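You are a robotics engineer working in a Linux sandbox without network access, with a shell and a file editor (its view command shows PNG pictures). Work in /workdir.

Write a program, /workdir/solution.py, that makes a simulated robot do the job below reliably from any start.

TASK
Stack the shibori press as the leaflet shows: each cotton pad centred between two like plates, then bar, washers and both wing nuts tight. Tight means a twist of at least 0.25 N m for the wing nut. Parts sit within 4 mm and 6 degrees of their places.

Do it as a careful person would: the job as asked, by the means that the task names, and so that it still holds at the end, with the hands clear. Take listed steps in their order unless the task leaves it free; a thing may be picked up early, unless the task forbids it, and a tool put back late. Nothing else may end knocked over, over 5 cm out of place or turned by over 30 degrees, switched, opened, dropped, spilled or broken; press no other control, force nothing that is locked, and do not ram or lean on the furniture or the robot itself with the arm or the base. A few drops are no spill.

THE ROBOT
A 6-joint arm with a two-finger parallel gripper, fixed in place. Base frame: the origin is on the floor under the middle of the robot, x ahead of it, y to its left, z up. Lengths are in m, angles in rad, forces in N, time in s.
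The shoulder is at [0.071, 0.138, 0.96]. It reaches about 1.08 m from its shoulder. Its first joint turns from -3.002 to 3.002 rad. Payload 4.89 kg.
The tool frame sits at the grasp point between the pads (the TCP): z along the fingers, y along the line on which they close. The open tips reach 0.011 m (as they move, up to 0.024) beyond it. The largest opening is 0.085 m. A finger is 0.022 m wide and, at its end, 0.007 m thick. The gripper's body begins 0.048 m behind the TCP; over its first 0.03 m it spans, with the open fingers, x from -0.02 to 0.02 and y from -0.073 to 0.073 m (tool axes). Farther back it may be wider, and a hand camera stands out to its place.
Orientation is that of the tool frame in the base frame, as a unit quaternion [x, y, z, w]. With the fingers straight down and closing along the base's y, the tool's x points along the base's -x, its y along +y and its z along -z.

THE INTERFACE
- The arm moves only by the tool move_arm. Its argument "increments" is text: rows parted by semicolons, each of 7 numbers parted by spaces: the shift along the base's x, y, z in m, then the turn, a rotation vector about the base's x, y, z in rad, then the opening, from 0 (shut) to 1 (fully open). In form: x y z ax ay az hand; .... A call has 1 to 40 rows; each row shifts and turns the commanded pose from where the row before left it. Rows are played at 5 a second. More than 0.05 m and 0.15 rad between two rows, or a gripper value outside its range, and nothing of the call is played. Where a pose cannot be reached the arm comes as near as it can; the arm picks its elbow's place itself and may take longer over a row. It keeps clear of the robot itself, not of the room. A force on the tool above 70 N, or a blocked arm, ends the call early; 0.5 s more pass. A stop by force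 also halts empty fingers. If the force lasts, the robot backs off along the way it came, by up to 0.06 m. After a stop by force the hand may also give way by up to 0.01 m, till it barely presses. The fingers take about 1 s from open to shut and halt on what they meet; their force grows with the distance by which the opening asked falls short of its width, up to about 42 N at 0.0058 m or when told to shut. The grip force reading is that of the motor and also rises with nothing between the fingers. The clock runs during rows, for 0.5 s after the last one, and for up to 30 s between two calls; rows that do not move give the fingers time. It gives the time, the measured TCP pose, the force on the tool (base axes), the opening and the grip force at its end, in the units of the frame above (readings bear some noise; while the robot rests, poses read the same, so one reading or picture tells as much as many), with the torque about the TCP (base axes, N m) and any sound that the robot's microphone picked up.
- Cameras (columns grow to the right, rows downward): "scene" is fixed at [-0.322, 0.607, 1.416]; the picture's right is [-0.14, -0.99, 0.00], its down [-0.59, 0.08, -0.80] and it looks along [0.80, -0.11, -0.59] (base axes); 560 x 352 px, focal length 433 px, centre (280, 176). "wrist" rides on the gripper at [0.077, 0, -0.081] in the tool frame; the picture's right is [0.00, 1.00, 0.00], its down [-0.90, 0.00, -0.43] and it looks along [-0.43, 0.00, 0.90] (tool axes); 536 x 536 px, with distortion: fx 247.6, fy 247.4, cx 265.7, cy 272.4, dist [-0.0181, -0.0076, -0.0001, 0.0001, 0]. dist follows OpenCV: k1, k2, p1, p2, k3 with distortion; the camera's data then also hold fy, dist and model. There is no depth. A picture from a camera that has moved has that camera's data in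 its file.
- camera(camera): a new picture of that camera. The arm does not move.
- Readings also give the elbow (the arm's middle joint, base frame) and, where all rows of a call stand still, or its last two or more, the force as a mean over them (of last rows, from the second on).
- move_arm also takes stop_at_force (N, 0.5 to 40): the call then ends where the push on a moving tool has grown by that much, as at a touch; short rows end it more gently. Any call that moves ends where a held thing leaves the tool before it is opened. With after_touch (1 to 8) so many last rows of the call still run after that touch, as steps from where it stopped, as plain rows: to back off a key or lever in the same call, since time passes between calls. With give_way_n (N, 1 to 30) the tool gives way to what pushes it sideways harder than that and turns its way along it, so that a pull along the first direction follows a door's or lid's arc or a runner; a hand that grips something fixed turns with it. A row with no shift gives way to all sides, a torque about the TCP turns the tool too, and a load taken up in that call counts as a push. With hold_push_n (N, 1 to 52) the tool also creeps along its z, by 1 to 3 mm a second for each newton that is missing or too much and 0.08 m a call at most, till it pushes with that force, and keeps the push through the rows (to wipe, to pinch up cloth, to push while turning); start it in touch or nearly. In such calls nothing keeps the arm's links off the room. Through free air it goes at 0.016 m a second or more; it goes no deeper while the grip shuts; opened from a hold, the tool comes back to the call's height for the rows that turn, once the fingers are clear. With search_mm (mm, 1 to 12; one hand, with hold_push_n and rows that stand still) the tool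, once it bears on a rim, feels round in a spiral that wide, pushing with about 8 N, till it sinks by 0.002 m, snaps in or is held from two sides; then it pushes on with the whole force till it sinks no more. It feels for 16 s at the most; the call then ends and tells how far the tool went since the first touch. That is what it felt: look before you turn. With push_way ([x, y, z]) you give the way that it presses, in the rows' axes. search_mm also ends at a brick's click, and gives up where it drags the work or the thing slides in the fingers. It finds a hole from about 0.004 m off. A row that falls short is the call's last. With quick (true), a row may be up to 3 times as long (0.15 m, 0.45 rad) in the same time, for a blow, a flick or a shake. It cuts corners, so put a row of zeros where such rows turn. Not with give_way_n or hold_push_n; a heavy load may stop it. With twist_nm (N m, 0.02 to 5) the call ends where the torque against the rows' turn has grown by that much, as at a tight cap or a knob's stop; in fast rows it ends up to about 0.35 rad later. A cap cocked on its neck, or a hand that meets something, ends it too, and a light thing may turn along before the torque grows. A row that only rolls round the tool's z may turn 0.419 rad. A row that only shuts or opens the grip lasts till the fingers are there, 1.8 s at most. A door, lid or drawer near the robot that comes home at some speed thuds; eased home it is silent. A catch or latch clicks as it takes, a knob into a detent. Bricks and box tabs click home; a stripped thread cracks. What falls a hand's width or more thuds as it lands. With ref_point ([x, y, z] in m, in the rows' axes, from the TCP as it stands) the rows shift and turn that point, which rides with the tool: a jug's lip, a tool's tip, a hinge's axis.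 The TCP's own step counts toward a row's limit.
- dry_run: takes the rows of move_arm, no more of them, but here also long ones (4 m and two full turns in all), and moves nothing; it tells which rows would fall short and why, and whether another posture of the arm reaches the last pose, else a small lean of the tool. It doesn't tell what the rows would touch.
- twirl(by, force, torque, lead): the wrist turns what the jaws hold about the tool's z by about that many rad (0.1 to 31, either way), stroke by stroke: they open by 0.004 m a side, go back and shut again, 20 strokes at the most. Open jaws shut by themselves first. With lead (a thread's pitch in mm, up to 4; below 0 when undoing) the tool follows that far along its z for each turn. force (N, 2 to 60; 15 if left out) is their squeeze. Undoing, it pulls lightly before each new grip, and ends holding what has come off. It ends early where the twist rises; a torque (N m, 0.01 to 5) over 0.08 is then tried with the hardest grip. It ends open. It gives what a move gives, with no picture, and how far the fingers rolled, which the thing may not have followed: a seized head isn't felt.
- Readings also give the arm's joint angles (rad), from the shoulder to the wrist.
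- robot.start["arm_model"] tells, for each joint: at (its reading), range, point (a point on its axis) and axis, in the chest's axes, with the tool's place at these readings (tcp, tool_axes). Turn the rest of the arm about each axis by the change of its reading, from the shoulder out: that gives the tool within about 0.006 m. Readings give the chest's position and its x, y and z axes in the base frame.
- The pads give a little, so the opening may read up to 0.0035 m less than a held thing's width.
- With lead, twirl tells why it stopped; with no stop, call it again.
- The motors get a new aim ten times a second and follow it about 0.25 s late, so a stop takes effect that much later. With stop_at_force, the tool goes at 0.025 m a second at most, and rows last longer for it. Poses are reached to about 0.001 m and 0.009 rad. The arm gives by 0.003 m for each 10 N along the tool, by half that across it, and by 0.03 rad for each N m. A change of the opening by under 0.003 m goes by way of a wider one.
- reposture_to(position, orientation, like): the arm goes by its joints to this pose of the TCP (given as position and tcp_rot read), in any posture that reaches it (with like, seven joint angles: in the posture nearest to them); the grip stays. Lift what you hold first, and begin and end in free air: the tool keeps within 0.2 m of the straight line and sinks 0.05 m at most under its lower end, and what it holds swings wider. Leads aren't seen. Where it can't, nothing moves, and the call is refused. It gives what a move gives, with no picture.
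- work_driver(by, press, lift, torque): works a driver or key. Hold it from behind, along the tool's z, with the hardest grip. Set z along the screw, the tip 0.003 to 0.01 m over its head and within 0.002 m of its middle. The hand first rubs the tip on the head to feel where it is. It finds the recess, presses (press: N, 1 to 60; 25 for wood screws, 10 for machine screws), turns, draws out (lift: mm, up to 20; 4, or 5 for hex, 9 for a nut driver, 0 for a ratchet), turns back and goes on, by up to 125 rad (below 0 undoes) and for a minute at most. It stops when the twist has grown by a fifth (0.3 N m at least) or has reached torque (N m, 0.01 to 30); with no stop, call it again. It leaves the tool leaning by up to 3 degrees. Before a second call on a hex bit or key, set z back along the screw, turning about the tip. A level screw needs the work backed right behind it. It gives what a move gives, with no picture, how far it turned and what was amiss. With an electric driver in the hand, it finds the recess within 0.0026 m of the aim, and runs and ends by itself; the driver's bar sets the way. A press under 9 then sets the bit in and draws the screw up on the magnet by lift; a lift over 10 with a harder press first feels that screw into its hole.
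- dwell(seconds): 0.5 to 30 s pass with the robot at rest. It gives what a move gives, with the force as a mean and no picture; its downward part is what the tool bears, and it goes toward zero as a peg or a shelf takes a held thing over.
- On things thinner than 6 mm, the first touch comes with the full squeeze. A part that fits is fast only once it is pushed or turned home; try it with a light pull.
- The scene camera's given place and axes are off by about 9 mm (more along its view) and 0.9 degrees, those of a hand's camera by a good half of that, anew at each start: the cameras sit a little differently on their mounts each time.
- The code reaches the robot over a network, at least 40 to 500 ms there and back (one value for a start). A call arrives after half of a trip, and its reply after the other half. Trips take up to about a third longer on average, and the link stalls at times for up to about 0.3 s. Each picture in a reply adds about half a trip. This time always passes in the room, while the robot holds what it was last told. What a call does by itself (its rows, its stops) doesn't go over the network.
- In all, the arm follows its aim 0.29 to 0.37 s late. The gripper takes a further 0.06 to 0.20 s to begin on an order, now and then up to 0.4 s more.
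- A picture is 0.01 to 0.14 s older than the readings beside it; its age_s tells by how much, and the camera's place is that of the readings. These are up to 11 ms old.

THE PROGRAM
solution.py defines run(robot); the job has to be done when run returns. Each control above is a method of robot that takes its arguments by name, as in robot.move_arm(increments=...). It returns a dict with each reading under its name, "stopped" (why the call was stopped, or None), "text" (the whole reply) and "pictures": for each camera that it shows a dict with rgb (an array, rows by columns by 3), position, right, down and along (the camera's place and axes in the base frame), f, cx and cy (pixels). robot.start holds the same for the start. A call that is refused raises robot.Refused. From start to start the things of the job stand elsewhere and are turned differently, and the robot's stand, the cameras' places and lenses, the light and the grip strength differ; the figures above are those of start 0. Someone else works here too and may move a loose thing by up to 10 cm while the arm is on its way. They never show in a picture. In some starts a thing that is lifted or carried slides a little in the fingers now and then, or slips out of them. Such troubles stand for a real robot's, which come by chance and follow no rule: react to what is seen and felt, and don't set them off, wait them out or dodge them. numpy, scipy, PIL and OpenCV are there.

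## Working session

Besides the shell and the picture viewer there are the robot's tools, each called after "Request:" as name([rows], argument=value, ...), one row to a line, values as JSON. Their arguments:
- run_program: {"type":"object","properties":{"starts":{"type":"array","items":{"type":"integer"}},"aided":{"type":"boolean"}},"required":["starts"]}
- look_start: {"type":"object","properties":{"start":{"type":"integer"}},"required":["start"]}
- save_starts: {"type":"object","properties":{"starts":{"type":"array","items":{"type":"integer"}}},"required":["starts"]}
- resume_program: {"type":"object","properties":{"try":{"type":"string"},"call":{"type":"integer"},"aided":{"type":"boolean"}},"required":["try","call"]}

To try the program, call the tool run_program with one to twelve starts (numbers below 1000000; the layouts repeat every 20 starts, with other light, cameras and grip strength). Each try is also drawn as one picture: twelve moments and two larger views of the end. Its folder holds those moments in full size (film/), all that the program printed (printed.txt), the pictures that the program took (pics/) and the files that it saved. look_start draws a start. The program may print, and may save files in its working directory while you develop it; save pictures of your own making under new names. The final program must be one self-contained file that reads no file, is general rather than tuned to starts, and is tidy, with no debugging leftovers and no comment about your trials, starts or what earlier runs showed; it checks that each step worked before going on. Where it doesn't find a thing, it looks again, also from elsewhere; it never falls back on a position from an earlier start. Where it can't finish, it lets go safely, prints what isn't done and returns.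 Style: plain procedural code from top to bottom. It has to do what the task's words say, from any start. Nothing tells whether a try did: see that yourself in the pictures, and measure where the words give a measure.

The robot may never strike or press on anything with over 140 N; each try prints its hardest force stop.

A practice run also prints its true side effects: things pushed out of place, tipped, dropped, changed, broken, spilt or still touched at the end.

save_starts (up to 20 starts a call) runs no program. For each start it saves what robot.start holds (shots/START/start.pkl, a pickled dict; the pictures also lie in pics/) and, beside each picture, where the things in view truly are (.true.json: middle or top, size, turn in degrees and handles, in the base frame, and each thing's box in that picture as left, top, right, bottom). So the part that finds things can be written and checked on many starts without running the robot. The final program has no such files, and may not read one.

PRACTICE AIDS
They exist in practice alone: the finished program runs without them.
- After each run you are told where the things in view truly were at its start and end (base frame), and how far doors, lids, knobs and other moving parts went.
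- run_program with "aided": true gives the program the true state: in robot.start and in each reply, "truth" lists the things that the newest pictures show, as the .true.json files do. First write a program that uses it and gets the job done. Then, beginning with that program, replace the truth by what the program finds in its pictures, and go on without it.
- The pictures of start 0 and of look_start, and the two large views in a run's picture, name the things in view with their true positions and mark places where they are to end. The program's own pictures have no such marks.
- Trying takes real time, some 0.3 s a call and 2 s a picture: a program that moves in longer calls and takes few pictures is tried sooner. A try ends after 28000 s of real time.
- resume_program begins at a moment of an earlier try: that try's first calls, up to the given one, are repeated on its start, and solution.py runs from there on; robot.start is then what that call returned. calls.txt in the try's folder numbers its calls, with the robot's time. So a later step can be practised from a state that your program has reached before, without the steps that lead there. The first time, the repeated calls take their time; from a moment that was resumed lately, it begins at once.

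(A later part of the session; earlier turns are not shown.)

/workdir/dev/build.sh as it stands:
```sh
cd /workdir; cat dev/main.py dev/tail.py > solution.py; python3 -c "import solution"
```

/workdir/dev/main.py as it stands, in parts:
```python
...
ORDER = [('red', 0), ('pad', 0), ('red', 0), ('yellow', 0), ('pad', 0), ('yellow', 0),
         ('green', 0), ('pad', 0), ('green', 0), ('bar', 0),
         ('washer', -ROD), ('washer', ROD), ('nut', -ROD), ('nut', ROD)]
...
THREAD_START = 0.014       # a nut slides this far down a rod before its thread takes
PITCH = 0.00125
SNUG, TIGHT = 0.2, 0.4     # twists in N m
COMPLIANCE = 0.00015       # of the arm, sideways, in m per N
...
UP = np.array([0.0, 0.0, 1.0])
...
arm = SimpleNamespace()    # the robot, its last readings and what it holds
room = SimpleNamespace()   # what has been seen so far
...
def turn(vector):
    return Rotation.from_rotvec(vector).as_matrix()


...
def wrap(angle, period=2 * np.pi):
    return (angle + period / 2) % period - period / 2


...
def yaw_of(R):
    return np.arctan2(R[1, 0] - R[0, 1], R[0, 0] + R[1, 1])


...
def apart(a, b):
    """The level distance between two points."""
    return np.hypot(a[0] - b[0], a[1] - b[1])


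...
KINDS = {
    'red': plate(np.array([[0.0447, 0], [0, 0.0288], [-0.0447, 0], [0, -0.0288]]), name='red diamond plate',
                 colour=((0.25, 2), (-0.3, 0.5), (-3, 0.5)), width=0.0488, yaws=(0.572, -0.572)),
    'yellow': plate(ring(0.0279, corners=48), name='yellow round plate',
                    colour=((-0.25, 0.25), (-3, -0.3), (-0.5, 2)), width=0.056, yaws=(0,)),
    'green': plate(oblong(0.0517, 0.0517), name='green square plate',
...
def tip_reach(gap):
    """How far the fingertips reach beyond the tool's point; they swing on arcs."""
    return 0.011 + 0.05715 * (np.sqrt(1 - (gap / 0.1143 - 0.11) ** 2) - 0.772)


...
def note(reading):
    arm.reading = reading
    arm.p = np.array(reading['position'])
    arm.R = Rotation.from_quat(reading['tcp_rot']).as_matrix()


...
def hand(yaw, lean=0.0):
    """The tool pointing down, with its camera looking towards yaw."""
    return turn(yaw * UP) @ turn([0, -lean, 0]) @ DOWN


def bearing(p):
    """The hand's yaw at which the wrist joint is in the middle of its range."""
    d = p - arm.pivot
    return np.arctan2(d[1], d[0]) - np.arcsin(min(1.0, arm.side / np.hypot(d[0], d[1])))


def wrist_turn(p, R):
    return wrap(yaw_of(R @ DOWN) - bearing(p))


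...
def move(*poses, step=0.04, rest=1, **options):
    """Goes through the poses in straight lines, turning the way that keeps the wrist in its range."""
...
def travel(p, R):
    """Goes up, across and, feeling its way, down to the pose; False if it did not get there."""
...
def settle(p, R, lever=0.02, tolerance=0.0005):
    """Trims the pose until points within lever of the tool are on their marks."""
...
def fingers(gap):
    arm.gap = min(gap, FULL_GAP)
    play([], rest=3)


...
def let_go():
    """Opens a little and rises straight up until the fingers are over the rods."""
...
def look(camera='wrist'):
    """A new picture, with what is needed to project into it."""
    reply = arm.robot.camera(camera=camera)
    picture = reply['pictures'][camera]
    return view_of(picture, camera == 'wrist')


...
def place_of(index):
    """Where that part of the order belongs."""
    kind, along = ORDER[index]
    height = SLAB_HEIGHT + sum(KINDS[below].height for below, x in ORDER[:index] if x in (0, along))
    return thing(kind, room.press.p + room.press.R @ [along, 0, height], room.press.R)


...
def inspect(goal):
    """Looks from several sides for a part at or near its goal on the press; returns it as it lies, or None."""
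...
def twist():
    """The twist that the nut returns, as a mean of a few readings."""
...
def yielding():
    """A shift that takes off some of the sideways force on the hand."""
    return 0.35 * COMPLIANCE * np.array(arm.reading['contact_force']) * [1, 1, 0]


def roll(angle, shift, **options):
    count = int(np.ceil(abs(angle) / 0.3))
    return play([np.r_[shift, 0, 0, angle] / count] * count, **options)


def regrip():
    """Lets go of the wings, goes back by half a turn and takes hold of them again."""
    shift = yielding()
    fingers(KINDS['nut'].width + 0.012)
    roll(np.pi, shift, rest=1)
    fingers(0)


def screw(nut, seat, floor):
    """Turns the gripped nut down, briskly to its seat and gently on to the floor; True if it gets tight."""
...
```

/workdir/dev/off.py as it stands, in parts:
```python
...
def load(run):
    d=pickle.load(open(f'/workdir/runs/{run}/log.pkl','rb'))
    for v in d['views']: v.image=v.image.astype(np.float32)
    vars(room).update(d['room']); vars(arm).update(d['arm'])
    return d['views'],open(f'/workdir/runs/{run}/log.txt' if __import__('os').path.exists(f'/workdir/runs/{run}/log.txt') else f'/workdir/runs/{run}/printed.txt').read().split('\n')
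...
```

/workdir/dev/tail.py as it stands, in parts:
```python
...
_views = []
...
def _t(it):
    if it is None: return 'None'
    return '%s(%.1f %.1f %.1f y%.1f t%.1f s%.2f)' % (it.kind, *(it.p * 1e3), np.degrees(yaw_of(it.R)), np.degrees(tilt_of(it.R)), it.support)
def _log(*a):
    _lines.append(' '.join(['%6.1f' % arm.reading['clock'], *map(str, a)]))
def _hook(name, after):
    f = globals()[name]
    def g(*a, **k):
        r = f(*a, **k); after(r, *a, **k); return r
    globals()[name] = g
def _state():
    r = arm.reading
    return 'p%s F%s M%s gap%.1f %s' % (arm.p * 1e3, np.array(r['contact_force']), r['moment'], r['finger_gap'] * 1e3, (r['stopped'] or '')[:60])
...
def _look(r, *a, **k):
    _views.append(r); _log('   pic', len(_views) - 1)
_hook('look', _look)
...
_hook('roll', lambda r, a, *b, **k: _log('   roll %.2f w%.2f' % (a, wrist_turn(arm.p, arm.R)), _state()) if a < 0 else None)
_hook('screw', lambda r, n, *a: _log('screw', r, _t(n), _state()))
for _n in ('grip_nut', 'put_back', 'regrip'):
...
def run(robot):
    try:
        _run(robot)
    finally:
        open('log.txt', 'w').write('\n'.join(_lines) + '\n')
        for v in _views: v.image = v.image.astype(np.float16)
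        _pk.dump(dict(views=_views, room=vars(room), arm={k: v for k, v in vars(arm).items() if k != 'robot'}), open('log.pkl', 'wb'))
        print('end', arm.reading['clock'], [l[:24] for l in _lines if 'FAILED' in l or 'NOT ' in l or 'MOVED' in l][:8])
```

```bash
cd /workdir && sed -n 800,1200p dev/main.py
```

```text
    if item.kind == 'washer':
        twist = 0.0
    else:
        twist += min((wrap(-yaw - twist, np.pi) for yaw in m.yaws), key=abs)
    arm.held = thing(item.kind, inside, DOWN @ turn(twist * UP))
    return move((arm.p + 0.02 * UP, arm.R), step=0.005, rest=0, stop_at_force=10) and gripping(item.kind)


# ---------------------------------------------------------------- stacking

def place_of(index):
    """Where that part of the order belongs."""
    kind, along = ORDER[index]
    height = SLAB_HEIGHT + sum(KINDS[below].height for below, x in ORDER[:index] if x in (0, along))
    return thing(kind, room.press.p + room.press.R @ [along, 0, height], room.press.R)


def tool_for(goal, height):
    """The tool's pose that holds the part over its goal, with its underside at that height."""
    R = goal.R @ arm.held.R.T
    if goal.kind == 'nut':
        R = turn((np.pi / 2 - wrist_turn(goal.p, R)) * UP) @ R
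    elif abs(wrist_turn(goal.p, R)) > np.pi / 2:
        R = turn(np.pi * UP) @ R
    return np.array([goal.p[0], goal.p[1], height]) - R @ arm.held.p, R


def measure_held(view):
    """Finds the held part in the view, as it may have slid or tipped in the fingers."""
    expected, view.held = view.held, None
    view.held = item = candidates(expected, view, 0.02, [])[0]
    if item.support < KINDS[item.kind].enough:
        return False
    arm.held = thing(item.kind, arm.R.T @ (item.p - arm.p), arm.R.T @ item.R)
    return True


def enter_rods(goal, feel):
    """Brings the held part's holes down over the tips of the rods; False if it sits on them."""
    tips = room.level + ROD_HEIGHT
    p, R = tool_for(goal, tips + 0.003)
    move((p, R), step=0.004, stop_at_force=5)
    settle(p, R, 0.0 if KINDS[goal.kind].small else ROD)
    lower(p[2] - 0.009, 0.001, 4)
    if held_part().p[2] > tips - 0.003 and feel and gripping(goal.kind):
        play([], rest=5, hold_push_n=6, search_mm=3)
    return held_part().p[2] < tips - 0.003


def place(index):
    """Carries the held part to the press and sets it down in its place; False if that failed."""
    kind = ORDER[index][0]
    tips = room.level + ROD_HEIGHT
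    for attempt in range(4):
        goal = place_of(index)
        travel(*tool_for(goal, tips + 0.02))
        if not gripping(kind):
            return False
        view = look()
        if not measure_held(view):
            continue
        if not press_unmoved(view, room.stack):
            find_press([view], room.stack)
            continue
        if kind == 'pad':
            p, R = tool_for(goal, goal.p[2] + 0.004)
            move((np.r_[p[:2], arm.p[2]], R))
            move((p, R), step=0.005, stop_at_force=6)
            settle(p, R, 0.03, 0.0007)
        elif not enter_rods(goal, feel=attempt > 0 or KINDS[kind].small):
            continue
        seat = tips - THREAD_START if kind == 'nut' else goal.p[2]
        for _ in range(3):
            if gripping(kind) and held_part().p[2] > seat + 0.002:
                lower(arm.p[2] - (held_part().p[2] - seat) - 0.003, 0.003, 5)
        if not gripping(kind) or held_part().p[2] < seat + 0.004:
            return gripping(kind)
    return False


def inspect(goal):
    """Looks from several sides for a part at or near its goal on the press; returns it as it lies, or None."""
    below = [item for item in room.stack if item is not goal]
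    reach = 0.05 if goal.kind in ('pad', 'washer', 'nut') else 0.14
    arm.gap = FULL_GAP
    for swing in (0.0, 1.0, -0.6):
        wrist = wrap(yaw_of(room.press.R) - bearing(goal.p), np.pi)
        R = hand(bearing(goal.p) + wrist - swing * np.sign(wrist))
        travel(np.r_[goal.p[:2], room.level + CARRY_HEIGHT] - 0.02 * R[:, 0], R)
        view = look()
        if swing == 0 and not press_unmoved(view, below + [goal]):
            find_press([view], below + [goal])
            continue
        others = [room.press] + below
        for item in candidates(goal, view, reach, others):
            if item.p[2] > goal.p[2] - 0.005 and confirmed(item, [view], others):
                return item
    return None


# ---------------------------------------------------------------- the wing nuts

def twist():
    """The twist that the nut returns, as a mean of a few readings."""
    readings = []
    for _ in range(3):
        play([], rest=1)
        readings.append(arm.reading['moment'][2])
    return np.mean(readings)


def yielding():
    """A shift that takes off some of the sideways force on the hand."""
    return 0.35 * COMPLIANCE * np.array(arm.reading['contact_force']) * [1, 1, 0]


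def roll(angle, shift, **options):
    count = int(np.ceil(abs(angle) / 0.3))
    return play([np.r_[shift, 0, 0, angle] / count] * count, **options)


def regrip():
    """Lets go of the wings, goes back by half a turn and takes hold of them again."""
    shift = yielding()
    fingers(KINDS['nut'].width + 0.012)
    roll(np.pi, shift, rest=1)
    fingers(0)


def screw(nut, seat, floor):
    """Turns the gripped nut down, briskly to its seat and gently on to the floor; True if it gets tight."""
    lead, brisk = PITCH / (2 * np.pi), True
    for _ in range(120):
        if arm.reading['moment'][2] > TIGHT and twist() > TIGHT:
            return True
        if nut.p[2] < floor + 0.3 * lead:
            break
        if wrist_turn(arm.p, arm.R) < -1.2:
            regrip()
        if not gripping('nut'):
            break
        before, free = wrist_turn(arm.p, arm.R), (nut.p[2] - seat) / lead
        if brisk and free > 0.3:
            angle = min(free, before + np.pi / 2)
            brisk = roll(-angle, yielding() - angle * lead * UP, twist_nm=SNUG)
        else:
            angle = np.clip(TIGHT + 0.04 - arm.reading['moment'][2], 0.06, 0.3)
            roll(-angle, yielding() - angle * lead * UP)
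        turned = before - wrist_turn(arm.p, arm.R)
        nut.p, nut.R = nut.p - turned * lead * UP, turn(-turned * UP) @ nut.R
    return False


def grip_nut(nut):
    """Checks a nut that sits on its rod and takes hold of its wing tips."""
    m, seen = KINDS['nut'], inspect(nut)
    if not seen or apart(seen.p, nut.p) > 0.003:
        return False
    nut.R = turn(yaw_of(seen.R) * UP)
    middle = bearing(nut.p) + 0.5
    R = hand(middle + wrap(yaw_of(nut.R) + np.pi / 2 - middle, np.pi))
    p = nut.p + (m.tips + tip_reach(m.width)) * UP
    arm.gap = m.width + 0.014
    if not travel(p + 0.018 * UP, R):
        return False
    move((p, R), step=0.003, stop_at_force=6)
    settle(p, R, tolerance=0.0006)
    fingers(0)
    return gripping('nut')


def tighten_both():
    """Tightens the nuts in turn, so that the bar stays level, until each is found tight after the other."""
    tight = 0
    for visit in range(16):
        index = len(ORDER) - 2 + visit % 2
        nut, seat = room.stack[index], place_of(index).p[2]
        tight = tight + 1 if grip_nut(nut) and screw(nut, seat, min(nut.p[2], seat) - PITCH) else 0
        let_go()
        if tight == 3:
            return
    raise RuntimeError('the wing nuts could not be tightened')


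# ---------------------------------------------------------------- the job

def put_back(source):
    """Sets a held part that would not go on down where it was taken from."""
    p, R = source
    travel(p + 0.01 * UP, R)
    lower(p[2] - 0.003, 0.002, 5)


def fetch(item, index):
    """Picks the item up and puts it on the press; returns where it should be now."""
    # Low on the rods, a pad is held off its middle so that the camera stays clear of them.
    if pick(item, 0.02 if index == 1 else 0.0):
        source = arm.p - 0.02 * UP, arm.R
        if not place(index):
            if gripping(item.kind):
                put_back(source)
        elif item.kind == 'nut':
            seat = place_of(index).p
            nut = thing('nut', np.r_[seat[:2], room.level + ROD_HEIGHT - THREAD_START], held_part().R)
            screw(nut, seat[2], seat[2])
            return nut
    return place_of(index)


def stack_part(index):
    """Gets one part into its place, finding it anew whenever it has moved or slipped."""
    kind, goal = ORDER[index][0], place_of(index)
    for attempt in range(8):
        item = next((item for item in room.loose if item.kind == kind), None)
        if item:
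            room.loose = [other for other in room.loose if other is not item]
            goal = fetch(item, index)
            let_go()
        item = inspect(goal)
        if item and in_place(item, goal):
            room.stack.append(thing(kind, goal.p, item.R) if kind == 'nut' else item)
            return
        if item:
            room.loose.insert(0, item)
        else:
            take_stock(sweep(attempt))
    raise RuntimeError('the %s could not be put in its place' % KINDS[kind].name)


def run(robot):
    vars(arm).update(robot=robot, gap=FULL_GAP, held=None)
    vars(room).update(mount=np.zeros(6), grey=None, press=None, level=None, stack=[], loose=[])
    note(robot.start)
    measure_arm(robot.start)
    arm.eye = arm.R.T @ (np.array(robot.start['pictures']['wrist']['position']) - arm.p)
    try:
        find_bench()
        views = calibrate()
        find_press(views, [])
        take_stock(views)
        for index in range(len(ORDER)):
            stack_part(index)
        tighten_both()
        print('The press is stacked and both wing nuts are tight.')
    except (RuntimeError, robot.Refused) as trouble:
        left = [KINDS[kind].name for kind, _ in ORDER[len(room.stack):]]
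        print('Not done: %s. Still to do: %s.' % (trouble, ', '.join(left + ['tightening the wing nuts'])))
    if room.level is not None:
        let_go()
        move((arm.p + 0.08 * UP, arm.R))
```

```bash
cd /workdir && ls dev runs | head -100 && grep -n "screw\|grip_nut\|inspect\|pick" runs/014_start28/log.txt | tail -50 && awk '$0 ~ /99[0-9]\./ || $0 ~ /100[0-9]\./' runs/014_start28/calls.txt | cut -c1-160 | head -40
```

```text
dev:
a.png
all.txt
b.png
build.sh
col.py
core.py
exp.py
lib0.py
m0.png
m1.png
main.py
main_v1.py
mont.py
motion.py
mounts.pkl
off.py
sc.py
t1.py
t2.py
t3.py
t4.py
t5.py
t6.py
t7.py
t8.py
t9.py
tail.py
util.py
vis0.py

runs:
002_start1
003_start3
004_start3
005_start3
006_start3
007_start3
008_start3
009_start3
010_start3
011_start0
011_start1
011_start10
011_start12
011_start13
011_start14
011_start19
011_start2
011_start5
011_start7
012_start0
012_start1
012_start14
012_start3
013_start14
014_start20
014_start21
014_start22
014_start23
014_start24
014_start25
014_start26
014_start27
014_start28
014_start29
014_start30
014_start31
270: 992.0 screw False nut(604.6 368.6 877.1 y167.3 t0.3 s0.00) p[604.  368.4 905.4] F[ 0.5 -0.5  0.1] M[-0.04, -0.03, 0.03] gap38.6 
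273:1003.8 inspect 13 nut(604.4 368.3 877.1 y-15.0 t0.0 s0.73) (array([ 0.1, -0.3, -0. ]), True)
276:1006.5 inspect 14 nut(511.2 472.5 877.1 y-3.7 t0.0 s0.73) (array([ 0.3,  0.4, -0. ]), True)
278:1021.3 grip_nut True p[510.5 472.6 910.2] F[-3.3 -0.6  2.1] M[0.0, 0.01, 0.0] gap38.5 
302:1057.3 screw False nut(510.7 472.5 875.9 y13.2 t0.0 s0.00) p[510.1 472.3 908.1] F[ 0.4  0.3 -0.4] M[0.01, -0.02, -0.03] gap37.1 
305:1068.8 inspect 14 nut(604.7 368.0 877.1 y-18.6 t0.0 s0.71) (array([ 0.4, -0.3, -0. ]), True)
307:1082.3 grip_nut True p[603.9 368.  910.2] F[0.1 0.4 2.5] M[0.02, 0.17, 0.01] gap38.1 
321:1101.0 screw False nut(604.6 368.6 876.5 y167.7 t0.0 s0.00) p[603.8 367.9 908.8] F[0.7 0.2 0.3] M[0.02, -0.03, 0.13] gap15.1 
324:1111.2 inspect 14 nut(510.9 472.3 875.9 y32.2 t0.0 s0.64) (array([ 0.3,  0. , -0. ]), True)
326:1127.1 grip_nut True p[510.4 471.8 909.4] F[-1.2 -3.2 -0.4] M[-0.08, -0.07, 0.04] gap38.5 
329:1130.7 screw False nut(510.7 472.5 875.8 y-2.8 t0.0 s0.00) p[510.2 472.3 908.9] F[-0.6  0.5 -2.3] M[-0.02, -0.01, -0.3] gap33.1 
332:1141.8 inspect 14 nut(604.5 368.4 876.5 y58.1 t0.0 s0.74) (array([ 0.1, -0.2, -0. ]), True)
334:1153.9 grip_nut True p[604.3 368.  909.8] F[-1.1 -2.7  0. ] M[-0.05, 0.02, -0.04] gap38.6 
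340:1164.7 screw False nut(604.6 368.6 876.2 y-4.9 t0.0 s0.00) p[603.9 368.4 909.2] F[-0.8  0.7  0.1] M[0.01, 0.04, -0.1] gap15.0 
343:1174.3 inspect 14 nut(511.3 472.1 875.8 y35.0 t0.0 s0.64) (array([ 0.7,  0.2, -0. ]), True)
345:1189.2 grip_nut True p[510.4 471.9 908.2] F[-0.5 -1.2 -0.4] M[-0.07, 0.0, 0.03] gap38.4 
349:1192.1 screw False nut(510.7 472.5 875.6 y-16.1 t0.0 s0.00) p[510.2 471.8 907.8] F[-4.  -2.1  1.2] M[-0.02, 0.06, 0.04] gap14.6 
352:1202.5 inspect 14 nut(604.9 368.3 876.2 y62.4 t0.0 s0.74) (array([ 0.4,  0. , -0. ]), True)
354:1215.6 grip_nut True p[604.2 368.2 909.7] F[-3.9 -2.5  0.4] M[-0.02, 0.03, 0.06] gap38.3 
362:1228.6 screw False nut(604.6 368.6 876.0 y-19.6 t0.0 s0.00) p[604.3 368.1 908.8] F[ 4.3  1.1 -1.2] M[0.0, -0.28, -0.34] gap30.5 
365:1238.5 inspect 14 nut(510.9 472.1 875.6 y53.4 t0.0 s0.69) (array([ 0.3, -0.1, -0. ]), True)
367:1252.0 grip_nut True p[510.4 472.1 908.1] F[-1.  -1.2  0.5] M[0.03, 0.08, -0.02] gap38.4 
371:1255.0 screw False nut(510.7 472.5 875.4 y2.0 t0.0 s0.00) p[510.1 472.9 908. ] F[-2.8  0.2  0.1] M[-0.06, 0.05, 0.08] gap14.7 
374:1265.6 inspect 14 nut(604.4 368.1 876.0 y46.2 t0.0 s0.71) (array([ 0.2, -0.5, -0. ]), True)
376:1281.9 grip_nut True p[603.9 368.4 908.8] F[-3.8 -0.8 -0.5] M[0.02, -0.01, 0.0] gap38.3 
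383:1289.6 screw False nut(604.6 368.6 875.7 y-33.8 t0.0 s0.00) p[606.3 369.1 909.6] F[6.5 1.9 1.1] M[0.07, -0.11, -0.33] gap26.4 
386:1300.5 inspect 14 nut(511.0 472.0 875.4 y72.0 t0.0 s0.73) (array([ 0.5, -0.1, -0. ]), True)
388:1315.1 grip_nut True p[510.2 472.2 908.4] F[-0.7 -3.4 -0.6] M[-0.03, 0.0, 0.04] gap38.5 
394:1326.2 screw False nut(510.7 472.5 875.2 y23.2 t0.0 s0.00) p[509.8 471.2 908.6] F[-2.   1.6  1.5] M[0.03, -0.01, -0.27] gap22.6 stopped in row 1: the held thing left the tool; the commande
397:1336.9 inspect 14 nut(604.4 367.9 875.7 y33.3 t0.0 s0.74) (array([ 0.4, -0.5, -0. ]), True)
399:1351.6 grip_nut True p[604.1 367.7 909.3] F[-2.  -0.2  0.5] M[-0.06, 0.13, 0.01] gap38.6 
407:1358.7 screw False nut(604.6 368.6 875.4 y-43.0 t0.0 s0.00) p[604.5 368.6 909.1] F[-1.   2.7  0.3] M[0.07, 0.03, 0.1] gap14.8 
410:1367.3 inspect 14 nut(512.6 471.2 875.2 y79.1 t0.0 s0.53) (array([2.2, 0.5, 0. ]), True)
412:1379.5 grip_nut True p[510.8 472.  908.9] F[ 0.1 -1.6  0.2] M[-0.12, -0.03, -0.01] gap38.9 
416:1388.9 screw False nut(510.7 472.5 875.1 y44.1 t0.0 s0.00) p[510.8 471.6 908.1] F[-2.7 -2.6  1.8] M[-0.06, 0.17, 0.01] gap14.7 
419:1400.7 inspect 14 nut(605.1 367.9 875.4 y25.6 t0.0 s0.69) (array([ 0.8, -0.1,  0. ]), True)
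421:1420.1 grip_nut True p[603.8 368.4 909.2] F[-1.3 -3.8 -0.9] M[-0.04, 0.04, 0.01] gap38.4 
427:1425.2 screw False nut(604.6 368.6 875.2 y-33.2 t0.0 s0.00) p[604.6 368.7 909.1] F[0.2 0.9 2.9] M[-0.58, -0.27, -0.22] gap16.0 
430:1434.8 inspect 14 nut(511.1 472.2 875.1 y112.5 t0.0 s0.76) (array([ 0.4,  0.1, -0. ]), True)
432:1448.3 grip_nut True p[510.9 472.3 907.7] F[1.3 0.7 0.4] M[-0.02, -0.06, -0.01] gap38.4 
438:1459.8 screw False nut(510.7 472.5 874.9 y54.9 t0.0 s0.00) p[510.4 471.9 908.2] F[-2.1 -2.8 -0.3] M[-0.05, 0.03, -0.01] gap14.7 
441:1471.6 inspect 14 nut(604.8 367.9 875.2 y32.3 t0.0 s0.69) (array([ 0.6, -0.3, -0. ]), True)
443:1485.5 grip_nut True p[604.1 368.2 908.8] F[-1.5 -1.2  0.1] M[0.02, 0.01, -0.02] gap38.6 
450:1491.4 screw False nut(604.6 368.6 874.9 y-46.8 t0.0 s0.00) p[604.6 368.8 908.8] F[ 0.6 -1.2  0.4] M[-0.01, -0.01, 0.18] gap15.2 
453:1500.6 inspect 14 nut(510.9 472.3 874.9 y123.9 t0.0 s0.78) (array([ 0.2, -0. ,  0. ]), True)
455:1511.5 grip_nut True p[510.9 472.4 908.2] F[-0.6  3.  -0.3] M[-0.07, 0.02, 0.04] gap38.4 
461:1516.5 screw False nut(510.7 472.5 874.7 y67.8 t0.0 s0.00) p[512.4 470.4 908.2] F[ 1.3  2.2 -1.1] M[-0.41, -0.28, -0.22] gap16.8 
464:1524.5 inspect 14 nut(604.9 368.0 874.9 y23.3 t0.0 s0.68) (array([ 0.6, -0.1, -0. ]), True)
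466:1537.9 grip_nut True p[603.6 368.4 907.9] F[-2.  -0.5  0. ] M[-0.02, 0.05, -0.02] gap38.3 
472:1542.9 screw False nut(604.6 368.6 874.7 y-32.3 t0.0 s0.00) p[604.5 368.8 908.5] F[-1.1  2.   0.1] M[0.07, 0.05, -0.03] gap14.8 
417 990.5 s move_arm
418 992.0 s move_arm
419 995.6 s move_arm
420 997.2 s move_arm
421 998.4 s move_arm
422 1003.8 s move_arm
423 1004.0 s camera
424 1006.5 s move_arm
425 1006.6 s camera
```

View /workdir/start0/pics/000_scene.png

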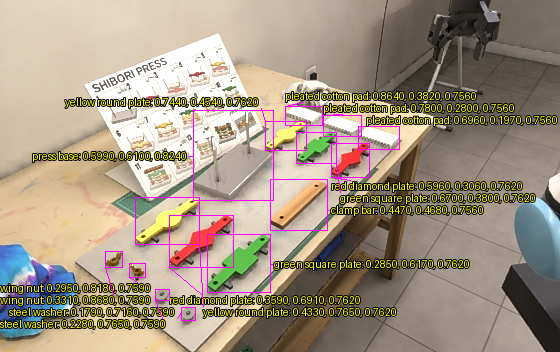

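```bash
cd /workdir && cat dev/exp.py | head -80; sed -n 230,345p runs/014_start28/log.txt | cut -c1-200
```

```text
np.set_printoptions(suppress=True, linewidth=220, precision=2)
def run(robot):
    vars(arm).update(robot=robot, gap=0.05, held=None, wobble=np.zeros(3))
    vars(room).update(mount=np.zeros(6), grey=None, press=None, level=0.749, stack=[], loose=[])
    note(robot.start); measure_arm(robot.start)
    p=np.array([0.569,0.413,0.96]); R=hand(bearing(p)+np.pi/2)
    travel(p,R); settle(p,R)
    def show(t): print(t,(arm.p-p)*1e3,np.degrees(rotvec(arm.R@hand(yaw_of(arm.R@DOWN)).T)),arm.reading['joint angles'],arm.reading['clock'])
    show('start')
    for k in range(3):
        roll(-np.pi); show('fwd')
        play([],rest=2); show('  rest')
        roll(np.pi); show('back')
        play([],rest=2); show('  rest')
    for s in (-1,1):
        for k in range(6):
            roll(s*np.pi/6); show('seg')
    for s in (-1,1,-1,1):
        play([[0,0,0,0,0,s*np.pi/8]]*8); show('fast')
    for d in ([0.0005,0,0],[0.0005,0,0],[0.0005,0,0],[-0.0005,0,0],[-0.0005,0,0],[-0.0005,0,0],[0,0.0005,0],[0,0.0005,0],[0,0.0005,0],[0,-0.0005,0],[0,-0.0005,0],[0,-0.0005,0]):
        play([[*d,0,0,0]]); show(str(d))
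        play([],rest=1); show('   rest')
 830.9 regrip None p[509.6 472.7 904.3] F[ 0.3 -0.2  0.6] M[-0.04, -0.01, -0.01] gap38.3 
 832.3    roll -0.65 w0.93 p[510.1 472.9 904.2] F[ 0.1 -0.1  1.7] M[0.01, 0.04, 0.02] gap38.3 
 832.3 screw False nut(510.7 472.5 877.1 y178.7 t0.1 s0.00) p[510.1 472.9 904.2] F[ 0.1 -0.1  1.7] M[0.01, 0.04, 0.02] gap38.3 
 842.6    pic 52
 842.6    conf nut(511.0 472.3 877.1 y175.9 t0.0 s0.74) True
 842.6 inspect 12 nut(511.0 472.3 877.1 y175.9 t0.0 s0.74) (array([ 0.2,  0.1, -0. ]), True)
 855.3    pic 53
 855.3    conf nut(341.0 764.5 748.1 y-12.6 t0.0 s0.66) True
 857.6    settle [-0.2 -0.3  0.5] [0.2 0.1 0.4] p[341.2 764.8 794.1] F[-1.4  0.4  0.4] M[0.02, 0.04, 0.03] gap52.9 
 859.6    settle [ 0.4  0.2 -0.3] [ 0.2  0.1 -0.1] p[340.6 764.3 781.4] F[-0.9  0.   0.2] M[0.0, 0.01, -0.01] gap52.9 
 863.2 pick nut(341.9 763.9 748.3 y-13.9 t2.3 s0.62) p[341.1 763.8 801.3] F[ 0.2 -0.2  1.1] M[-0.04, -0.02, -0.02] gap38.2  [-0.2 -0.  33.4] rot[  0.   0. -90.]
 869.0    pic 54
 869.0   held [-0.5 -0.4 33.4] rot[  0.    0.1 -89.9] s0.72
 873.7    settle [-0.1 -0.4 -0.4] [0. 0. 0.] p[604.5 368.3 934.9] F[ 0.3  0.1 -1.4] M[-0.02, 0.0, 0.0] gap38.2 
 875.9    lower True p[605.  368.1 931.2] F[0.7 0.  0.5] M[-0.01, 0.01, 0.02] gap38.2 stopped in row 8: the force on the tool changed by as much a
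 880.0   entered p[603.7 368.3 917.2] F[0.4 0.7 1.1] M[0.0, -0.05, 0.04] gap38.2 stopped in row 5: it sank and bears again, or is held from t
 880.0 place 13 p[603.7 368.3 917.2] F[0.4 0.7 1.1] M[0.0, -0.05, 0.04] gap38.2 stopped in row 5: it sank and bears again, or is held from t z-goal 6.7
 883.0    roll -3.15 w-1.56 p[604.1 367.8 916.5] F[-0.4 -0.8  3.4] M[0.05, -0.01, 0.02] gap38.2 
 889.8 regrip None p[603.9 368.3 916.6] F[-1.1  0.8  1.2] M[-0.09, 0.03, 0.04] gap38.5 
 892.8    roll -3.15 w-1.58 p[603.6 367.8 916. ] F[-0.5 -2.6  4. ] M[0.03, -0.01, 0.05] gap38.5 
 900.2 regrip None p[603.9 368.2 914.9] F[ 0.4 -0.1  0.7] M[0.01, -0.07, 0.03] gap38.2 
 903.2    roll -3.14 w-1.58 p[603.8 367.8 914.3] F[-1.9 -3.2  2.6] M[0.02, 0.02, 0.02] gap38.2 
 910.0 regrip None p[603.7 368.4 914.3] F[-0.4 -0.3 -0.5] M[0.03, -0.02, 0.03] gap38.3 
 913.0    roll -3.14 w-1.57 p[604.  367.4 913.8] F[-2.1 -3.4  2. ] M[0.02, 0.01, 0.04] gap38.3 
 920.2 regrip None p[603.7 368.3 913.4] F[-1.8 -0.8  0.9] M[0.01, -0.06, -0.05] gap38.3 
 923.1    roll -3.14 w-1.57 p[603.9 367.5 912.7] F[-0.4 -0.7  3.6] M[0.01, 0.05, -0.01] gap38.3 
 930.1 regrip None p[604.  368.3 911.7] F[0.2 0.  0.2] M[-0.03, -0.01, 0.0] gap38.5 
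 933.1    roll -3.14 w-1.57 p[603.9 367.7 911.2] F[-1.4 -2.4  0.4] M[0.02, -0.01, 0.05] gap38.5 
 939.9 regrip None p[604.  367.9 911.1] F[-3.3  1.4  0.2] M[-0.04, 0.0, 0.06] gap38.5 
 942.9    roll -3.14 w-1.57 p[603.7 367.9 910.2] F[0.2 1.3 3.3] M[0.02, 0.03, 0.05] gap38.5 
 949.5 regrip None p[603.9 368.2 909.5] F[ 0.1 -0.5 -0.2] M[-0.05, 0.03, 0.03] gap38.6 
 952.5    roll -3.14 w-1.58 p[603.8 367.8 908.9] F[-1.7 -2.9  2.4] M[0.0, -0.02, 0.01] gap38.6 
 959.7 regrip None p[604.2 368.  908.8] F[-0.3 -0.4  0.5] M[-0.01, 0.06, 0.01] gap38.4 
 962.7    roll -3.14 w-1.57 p[604.  367.7 908. ] F[-0.1 -0.4  2.2] M[0.02, -0.18, 0.02] gap38.4 
 969.4 regrip None p[603.9 368.2 907.6] F[0.6 0.1 0.6] M[-0.03, 0.0, 0.02] gap38.4 
 972.4    roll -3.14 w-1.58 p[604.  368.  906.9] F[-0.2 -2.8 -0.2] M[-0.01, -0.06, 0.04] gap38.4 
 979.7 regrip None p[604.1 368.  906.1] F[-0.2  0.3  0. ] M[-0.07, 0.19, -0.01] gap38.4 
 982.8    roll -3.14 w-1.57 p[603.7 368.2 905.7] F[0.2 0.6 2.5] M[0.0, 0.04, 0.01] gap38.4 
 990.5 regrip None p[603.7 368.4 905.5] F[ 1.  -0.2 -0.1] M[-0.03, 0.01, 0.03] gap38.6 
 992.0    roll -0.61 w0.97 p[604.  368.4 905.4] F[ 0.5 -0.5  0.1] M[-0.04, -0.03, 0.03] gap38.6 
 992.0 screw False nut(604.6 368.6 877.1 y167.3 t0.3 s0.00) p[604.  368.4 905.4] F[ 0.5 -0.5  0.1] M[-0.04, -0.03, 0.03] gap38.6 
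1003.8    pic 55
1003.8    conf nut(604.4 368.3 877.1 y-15.0 t0.0 s0.73) True
1003.8 inspect 13 nut(604.4 368.3 877.1 y-15.0 t0.0 s0.73) (array([ 0.1, -0.3, -0. ]), True)
1006.5    pic 56
1006.5    conf nut(511.2 472.5 877.1 y-3.7 t0.0 s0.73) True
1006.5 inspect 14 nut(511.2 472.5 877.1 y-3.7 t0.0 s0.73) (array([ 0.3,  0.4, -0. ]), True)
1019.5    settle [-0.5 -0.  -0.3] [ 0.4 -0.1  0.1] p[511.2 472.5 910.4] F[-0.2  0.7  0.5] M[0.01, 0.02, 0.03] gap53.0 
1021.3 grip_nut True p[510.5 472.6 910.2] F[-3.3 -0.6  2.1] M[0.0, 0.01, 0.0] gap38.5 
1022.5    roll -0.30 w0.61 p[510.5 472.5 910. ] F[-0.4 -0.7 -0.3] M[0.01, 0.03, 0.0] gap38.5 
1023.5    roll -0.30 w0.31 p[510.6 472.4 910. ] F[-0.8 -0.6 -0.6] M[-0.02, 0.01, 0.06] gap38.5 
1024.5    roll -0.30 w0.01 p[510.7 472.3 909.9] F[ 0.4 -0.6  0.6] M[-0.02, 0.01, 0.03] gap38.5 
1025.5    roll -0.30 w-0.29 p[510.8 472.2 909.9] F[ 0.3 -0.7  0.4] M[0.0, -0.02, 0.07] gap38.5 
1026.5    roll -0.30 w-0.59 p[510.8 472.1 909.8] F[ 0.  -0.3  3.3] M[0.02, 0.03, 0.05] gap38.5 
1027.5    roll -0.30 w-0.89 p[510.6 471.8 909.9] F[ 0.7 -0.4  2.1] M[-0.03, 0.01, 0.02] gap38.5 
1028.5    roll -0.30 w-1.19 p[510.5 471.7 909.9] F[-0.7 -0.5  0.5] M[0.01, -0.07, 0.04] gap38.5 
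1029.5    roll -0.30 w-1.49 p[510.4 471.6 909.8] F[-0.9  0.2  3.1] M[0.03, 0.0, 0.04] gap38.5 
1036.3 regrip None p[510.2 472.1 908.9] F[-0.5 -3.5  0.4] M[-0.03, -0.03, -0.02] gap38.8 
1037.3    roll -0.30 w1.35 p[510.2 472.1 908.8] F[ 0.4 -1.  -0.5] M[0.0, 0.05, 0.01] gap38.8 
1038.3    roll -0.30 w1.05 p[510.3 472.  908.8] F[-0.8 -0.6  0.6] M[0.04, -0.04, 0.08] gap38.8 
1039.3    roll -0.30 w0.74 p[510.2 472.  908.7] F[-2.8  0.5  0.1] M[-0.02, -0.04, 0.06] gap38.8 
1040.5    roll -0.30 w0.45 p[510.1 472.  908.6] F[1.1 4.  0.9] M[0.02, 0.06, 0.08] gap38.8 
1041.4    roll -0.30 w0.15 p[510.1 472.  908.6] F[-3.   0.4 -0.3] M[-0.01, 0.01, 0.09] gap38.8 
1042.4    roll -0.30 w-0.15 p[510.1 472.  908.5] F[-3.4  0.6  0.1] M[-0.03, -0.02, 0.08] gap38.8 
1043.4    roll -0.30 w-0.45 p[510.1 472.  908.4] F[ 0.3 -0.6 -0.8] M[0.02, 0.02, 0.09] gap38.8 
1044.4    roll -0.30 w-0.75 p[510.1 472.1 908.4] F[-2.9  0.4  0.5] M[-0.03, 0.07, 0.16] gap38.8 
1045.4    roll -0.28 w-1.03 p[510.1 472.1 908.5] F[-0.2  0.1  0. ] M[-0.02, 0.0, 0.18] gap38.8 
1046.4    roll -0.26 w-1.28 p[510.1 472.1 908.4] F[ 1.1 -0.3 -0.9] M[0.02, 0.0, 0.23] gap38.8 
1053.4 regrip None p[510.1 472.2 908.5] F[-0.4 -0.6  0. ] M[0.01, -0.03, 0.01] gap38.5 
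1054.4    roll -0.30 w1.56 p[510.1 472.3 908.3] F[0.6 0.  0.5] M[0.01, 0.08, 0.27] gap38.9 
1055.4    roll -0.17 w1.38 p[510.1 472.3 908. ] F[ 0.5  0.8 -0.1] M[0.01, -0.05, 0.24] gap38.9 
1057.3    roll -0.20 w1.17 p[510.1 472.3 908.1] F[ 0.4  0.3 -0.4] M[0.01, -0.02, -0.03] gap37.1 
1057.3 screw False nut(510.7 472.5 875.9 y13.2 t0.0 s0.00) p[510.1 472.3 908.1] F[ 0.4  0.3 -0.4] M[0.01, -0.02, -0.03] gap37.1 
1068.8    pic 57
1068.8    conf nut(604.7 368.0 877.1 y-18.6 t0.0 s0.71) True
1068.8 inspect 14 nut(604.7 368.0 877.1 y-18.6 t0.0 s0.71) (array([ 0.4, -0.3, -0. ]), True)
1080.5    settle [-0.   0.1 -0. ] [-0.1 -0.2 -0. ] p[604.6 368.5 910.1] F[-0.3  0.1  0. ] M[-0.01, -0.04, -0.02] gap52.5 
1082.3 grip_nut True p[603.9 368.  910.2] F[0.1 0.4 2.5] M[0.02, 0.17, 0.01] gap38.1 
1083.4    roll -0.30 w0.56 p[603.8 368.  910.2] F[ 0.5  1.2 -0.3] M[-0.04, 0.02, 0.19] gap38.1 
1084.4    roll -0.25 w0.32 p[603.9 368.1 910.1] F[-4.  -2.3  0.6] M[-0.02, 0.04, 0.21] gap38.1 
1085.4    roll -0.23 w0.09 p[603.9 368.1 910. ] F[ 0.2 -0.5 -0.7] M[0.0, 0.02, 0.18] gap38.1 
1086.4    roll -0.26 w-0.18 p[603.9 368.  909.9] F[-0.2 -0.6  0.1] M[0.02, 0.01, 0.19] gap38.1 
1087.4    roll -0.25 w-0.43 p[603.9 368.  909.8] F[-0.5 -0.1  2.7] M[0.0, 0.01, 0.19] gap38.1 
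1088.4    roll -0.25 w-0.67 p[604.  368.1 909.7] F[-1.8 -2.7  1.8] M[0.07, 0.04, 0.21] gap38.1 
1089.4    roll -0.23 w-0.90 p[604.  368.1 909.2] F[-0.6 -0.1  1.7] M[0.06, 0.08, 0.18] gap38.1 
1090.4    roll -0.26 w-1.16 p[604.1 368.  909.1] F[-2.  -1.3  2.8] M[-0.03, 0.03, 0.31] gap38.1 
1091.4    roll -0.13 w-1.29 p[604. 368. 909.] F[ 0.4 -0.4  3.5] M[0.01, 0.04, 0.24] gap38.1 
1097.9 regrip None p[604.1 367.6 909.5] F[-1.4 -3.6  0.5] M[0.03, 0.04, 0.0] gap38.8 
1098.9    roll -0.30 w1.54 p[604.  367.9 908.5] F[-0.3 -1.1  0. ] M[-0.02, -0.06, 0.15] gap38.1 
1100.0    roll -0.29 w1.25 p[603.9 367.9 908.6] F[ 0.1 -0.5  0.6] M[0.01, 0.01, -0.22] gap34.5 
1101.0    roll -0.30 w0.96 p[603.8 367.9 908.8] F[0.7 0.2 0.3] M[0.02, -0.03, 0.13] gap15.1 
1101.0 screw False nut(604.6 368.6 876.5 y167.7 t0.0 s0.00) p[603.8 367.9 908.8] F[0.7 0.2 0.3] M[0.02, -0.03, 0.13] gap15.1 
1111.2    pic 58
1111.2    conf nut(510.9 472.3 875.9 y32.2 t0.0 s0.64) True
1111.2 inspect 14 nut(510.9 472.3 875.9 y32.2 t0.0 s0.64) (array([ 0.3,  0. , -0. ]), True)
1125.3    settle [ 0.   0.5 -0.3] [ 0.3  0.3 -0. ] p[510.7 472.  909.2] F[ 0.   0.4 -0.5] M[-0.03, -0.01, -0.01] gap53.2 
1127.1 grip_nut True p[510.4 471.8 909.4] F[-1.2 -3.2 -0.4] M[-0.08, -0.07, 0.04] gap38.5 
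1128.1    roll -0.30 w1.24 p[510.2 472.3 908.5] F[-0.6 -0.3  0.8] M[-0.02, 0.02, 0.09] gap37.9 
1130.7    roll -0.30 w0.92 p[510.2 472.3 908.9] F[-0.6  0.5 -2.3] M[-0.02, -0.01, -0.3] gap33.1 
1130.7 screw False nut(510.7 472.5 875.8 y-2.8 t0.0 s0.00) p[510.2 472.3 908.9] F[-0.6  0.5 -2.3] M[-0.02, -0.01, -0.3] gap33.1 
1141.8    pic 59
1141.8    conf nut(604.5 368.4 876.5 y58.1 t0.0 s0.74) True
1141.8 inspect 14 nut(604.5 368.4 876.5 y58.1 t0.0 s0.74) (array([ 0.1, -0.2, -0. ]), True)
1152.0    settle [ 0.2 -0.  -0. ] [-0.1 -0.2 -0.1] p[604.4 368.6 909.5] F[-0.1  0.5  0.3] M[0.02, -0.02, -0.01] gap53.3 
1153.9 grip_nut True p[604.3 368.  909.8] F[-1.1 -2.7  0. ] M[-0.05, 0.02, -0.04] gap38.6 
1154.9    roll -0.30 w-1.24 p[604.3 367.8 909.7] F[-0.7 -4.7 -0.3] M[-0.05, -0.01, 0.28] gap38.6 
1161.7 regrip None p[603.8 368.3 909.8] F[ 0.  -2.9  0.5] M[-0.14, 0.04, 0.0] gap38.4 
1162.7    roll -0.30 w1.60 p[603.4 369.1 909.2] F[-0.8 -0.6  0.9] M[0.0, 0.08, 0.24] gap38.9 
1163.7    roll -0.20 w1.39 p[603.9 368.3 908.8] F[-3.  -1.1 -1. ] M[0.02, 0.06, -0.01] gap37.6 
1164.7    roll -0.30 w1.08 p[603.9 368.4 909.2] F[-0.8  0.7  0.1] M[0.01, 0.04, -0.1] gap15.0 
1164.7 screw False nut(604.6 368.6 876.2 y-4.9 t0.0 s0.00) p[603.9 368.4 909.2] F[-0.8  0.7  0.1] M[0.01, 0.04, -0.1] gap15.0 
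1174.3    pic 60
1174.3    conf nut(511.3 472.1 875.8 y35.0 t0.0 s0.64) True
1174.3 inspect 14 nut(511.3 472.1 875.8 y35.0 t0.0 s0.64) (array([ 0.7,  0.2, -0. ]), True)
1187.4    settle [0.  0.4 0.7] [ 0.1 -0.1 -0.5] p[510.7 472.1 908. ] F[-0.4  0.5 -0.6] M[-0.01, 0.05, 0.0] gap52.5 
1189.2 grip_nut True p[510.4 471.9 908.2] F[-0.5 -1.2 -0.4] M[-0.07, 0.0, 0.03] gap38.4 
```

```bash
cd /workdir && cp dev/main.py dev/main_v2.py && python3 - <<'EOF'
import re
s=open('dev/main.py').read()
a=s.index('def regrip():'); b=s.index('# ---------------------------------------------------------------- the job')
new='''def regrip():
    """Lets go of the nut, goes back by half a turn and takes hold of it again."""
    shift = yielding()
    fingers(KINDS['nut'].width + 0.012)
    roll(np.pi, shift, rest=1)
    fingers(0)


def advance(nut, angle, **options):
    """Turns the gripped nut on by up to that angle; False if it is not in the fingers or the turn was cut short."""
    if wrist_turn(arm.p, arm.R) < -1.2:
        regrip()
    if arm.reading['finger_gap'] < HUB - 0.004:
        return False
    before = wrist_turn(arm.p, arm.R)
    angle = min(angle, before + np.pi / 2)
    whole = roll(-angle, yielding() - angle * LEAD * UP, **options)
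    turned = before - wrist_turn(arm.p, arm.R)
    nut.p, nut.R = nut.p - turned * LEAD * UP, turn(-turned * UP) @ nut.R
    return whole


def run_down(nut, seat):
    """Turns the gripped nut briskly until it is at its seat or begins to bear."""
    for _ in range(30):
        free = (nut.p[2] - seat) / LEAD
        if free < 0.3 or not advance(nut, free, twist_nm=SNUG):
            return


def tighten(nut):
    """Turns the gripped nut gently, by a turn at most; returns how far it went, or None if it is not tight yet."""
    start = nut.p[2]
    for _ in range(60):
        if arm.reading['moment'][2] > TIGHT and twist() > TIGHT:
            return (start - nut.p[2]) / LEAD
        angle = np.clip(2 * (TIGHT - arm.reading['moment'][2]), 0.1, 0.3)
        if start - nut.p[2] > 2 * np.pi * LEAD or not advance(nut, angle):
            break
    return None


def grip_nut(nut):
    """Checks a nut that sits on its rod and takes hold of its hub, with the wings along the pads."""
    seen = inspect(nut)
    if not seen or apart(seen.p, nut.p) > 0.003:
        return False
    nut.R = turn(yaw_of(seen.R) * UP)
    middle = bearing(nut.p) + 0.5
    R = hand(middle + wrap(yaw_of(nut.R) - middle, np.pi))
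    p = nut.p + (0.0035 + tip_reach(HUB)) * UP
    arm.gap = KINDS['nut'].width + 0.012
    if not travel(p + 0.022 * UP, R):
        return False
    move((p, R), step=0.003, stop_at_force=6)
    settle(p, R, tolerance=0.0006)
    fingers(0)
    return abs(arm.reading['finger_gap'] - HUB) < 0.004


def tighten_both():
    """Tightens the nuts in turn, so that the bar stays level, until each is found tight after the other."""
    tight = 0
    for visit in range(16):
        index = len(ORDER) - 2 + visit % 2
        nut, went = room.stack[index], None
        if grip_nut(nut):
            run_down(nut, place_of(index).p[2])
            went = tighten(nut)
        tight = 0 if went is None else tight + 1
        let_go()
        if tight == 3:
            return
    raise RuntimeError('the wing nuts could not be tightened')


'''
s=s[:a]+new+s[b:]
s=s.replace("PITCH = 0.00125\n","LEAD = 0.00125 / (2 * np.pi)   # of the thread, in m per rad\nHUB = 0.016                # a wing nut's diameter without its wings\n")
s=s.replace("            screw(nut, seat[2], seat[2])\n","            run_down(nut, seat[2])\n")
open('dev/main.py','w').write(s)

t=open('dev/tail.py').read()
t=t.replace("    _views.append(r); _log('   pic', len(_views) - 1)","    c = SimpleNamespace(**vars(r)); c.image = np.clip(np.round(r.image), 0, 255).astype(np.uint8)\n    _views.append(c); _log('   pic', len(_views) - 1)")
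t=t.replace("_hook('screw', lambda r, n, *a: _log('screw', r, _t(n), _state()))","_hook('run_down', lambda r, n, *a: _log('run_down', _t(n), _state()))\n_hook('tighten', lambda r, n, *a: _log('tighten', r, _t(n), _state()))")
t=t.replace("        for v in _views: v.image = v.image.astype(np.float16)\n","")
open('dev/tail.py','w').write(t)
EOF
cat > dev/resume.py <<'EOF'
"""usage: resume.py RUN BODYFILE -> solution.py that restores the state saved by RUN and runs body()"""
import sys,pickle,base64
run,body=sys.argv[1:3]
d=pickle.load(open(f'/workdir/runs/{run}/log.pkl','rb'))
blob=base64.b64encode(pickle.dumps(dict(room=d['room'],arm=d['arm']))).decode()
src=open('/workdir/dev/main.py').read()
src+='''

import pickle as _p0, base64 as _b0
_STATE=_p0.loads(_b0.b64decode(%r))
'''%blob+open(body).read()+'''
def run(robot):
    vars(room).update(_STATE['room']); vars(arm).update(_STATE['arm']); arm.robot=robot; arm.held=None
    note(robot.start); arm.gap=arm.reading['finger_gap']
    body()
'''
src+=open('/workdir/dev/tail.py').read()
open('/workdir/solution.py','w').write(src)
EOF
cat > dev/b1.py <<'EOF'
def body():
    for i in (12,13): room.stack[i].p=place_of(i).p
    tighten_both()
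    for i in (12,13,12,13):
        nut=room.stack[i]
        if grip_nut(nut):
            for k in range(8):
                advance(nut,0.1); twist()
                if arm.reading['moment'][2]>0.45: break
        let_go()
    look()
EOF
python3 dev/resume.py 014_start28 dev/b1.py && python3 -c "import solution"
```

```text
(no output)
```

Request:
resume_program(try="014_start28", call=423)

```text
start 28: the program ran to its end; ended at 1363 s after 260 calls; force stops 0; side effects: none; picture: runs/015_start28/film.png
truly, at the start (base frame, m): press base middle [0.557, 0.42, 0.824], turned 132.0 degrees; red diamond plate middle [0.394, 0.585, 0.762], turned -45.0 degrees; pleated cotton pad middle [0.732, 0.091, 0.756], turned -135.0 degrees; red diamond plate middle [0.631, 0.2, 0.762], turned -45.0 degrees; yellow round plate middle [0.468, 0.659, 0.762], turned -45.0 degrees; pleated cotton pad middle [0.815, 0.174, 0.756], turned -135.0 degrees; yellow round plate middle [0.78, 0.348, 0.762], turned -45.0 degrees; green square plate middle [0.32, 0.511, 0.762], turned -45.0 degrees; pleated cotton pad middle [0.898, 0.258, 0.756], turned -135.0 degrees; green square plate middle [0.705, 0.274, 0.762], turned -45.0 degrees; clamp bar middle [0.483, 0.362, 0.756], turned -45.0 degrees; steel washer middle [0.214, 0.61, 0.759], turned 135.0 degrees; steel washer middle [0.263, 0.659, 0.759], turned 135.0 degrees; wing nut middle [0.316, 0.712, 0.759], turned 135.0 degrees; wing nut middle [0.341, 0.764, 0.759], turned -12.0 degrees; press board middle [0.555, 0.435, 0.751], turned -45.0 degrees
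truly, at the end (base frame, m): press base middle [0.557, 0.42, 0.824], turned 132.0 degrees; red diamond plate middle [0.556, 0.42, 0.775], turned -49.0 degrees; pleated cotton pad middle [0.559, 0.42, 0.816], turned 132.0 degrees; red diamond plate middle [0.558, 0.421, 0.797], turned -48.0 degrees; yellow round plate middle [0.558, 0.42, 0.827], turned 132.0 degrees; pleated cotton pad middle [0.557, 0.421, 0.786], turned 132.0 degrees; yellow round plate middle [0.557, 0.42, 0.805], turned -48.0 degrees; green square plate middle [0.557, 0.42, 0.856], turned 132.0 degrees; pleated cotton pad middle [0.558, 0.421, 0.845], turned 132.0 degrees; green square plate middle [0.558, 0.42, 0.835], turned -48.0 degrees; clamp bar middle [0.557, 0.421, 0.867], turned -48.0 degrees; steel washer middle [0.603, 0.369, 0.876], turned 16.0 degrees; steel washer middle [0.509, 0.472, 0.875], turned 36.0 degrees; wing nut middle [0.51, 0.473, 0.887], turned -14.0 degrees; wing nut middle [0.604, 0.368, 0.888], turned 1.0 degrees; press board middle [0.555, 0.435, 0.751], turned -45.0 degrees
end 1362.9 []
```

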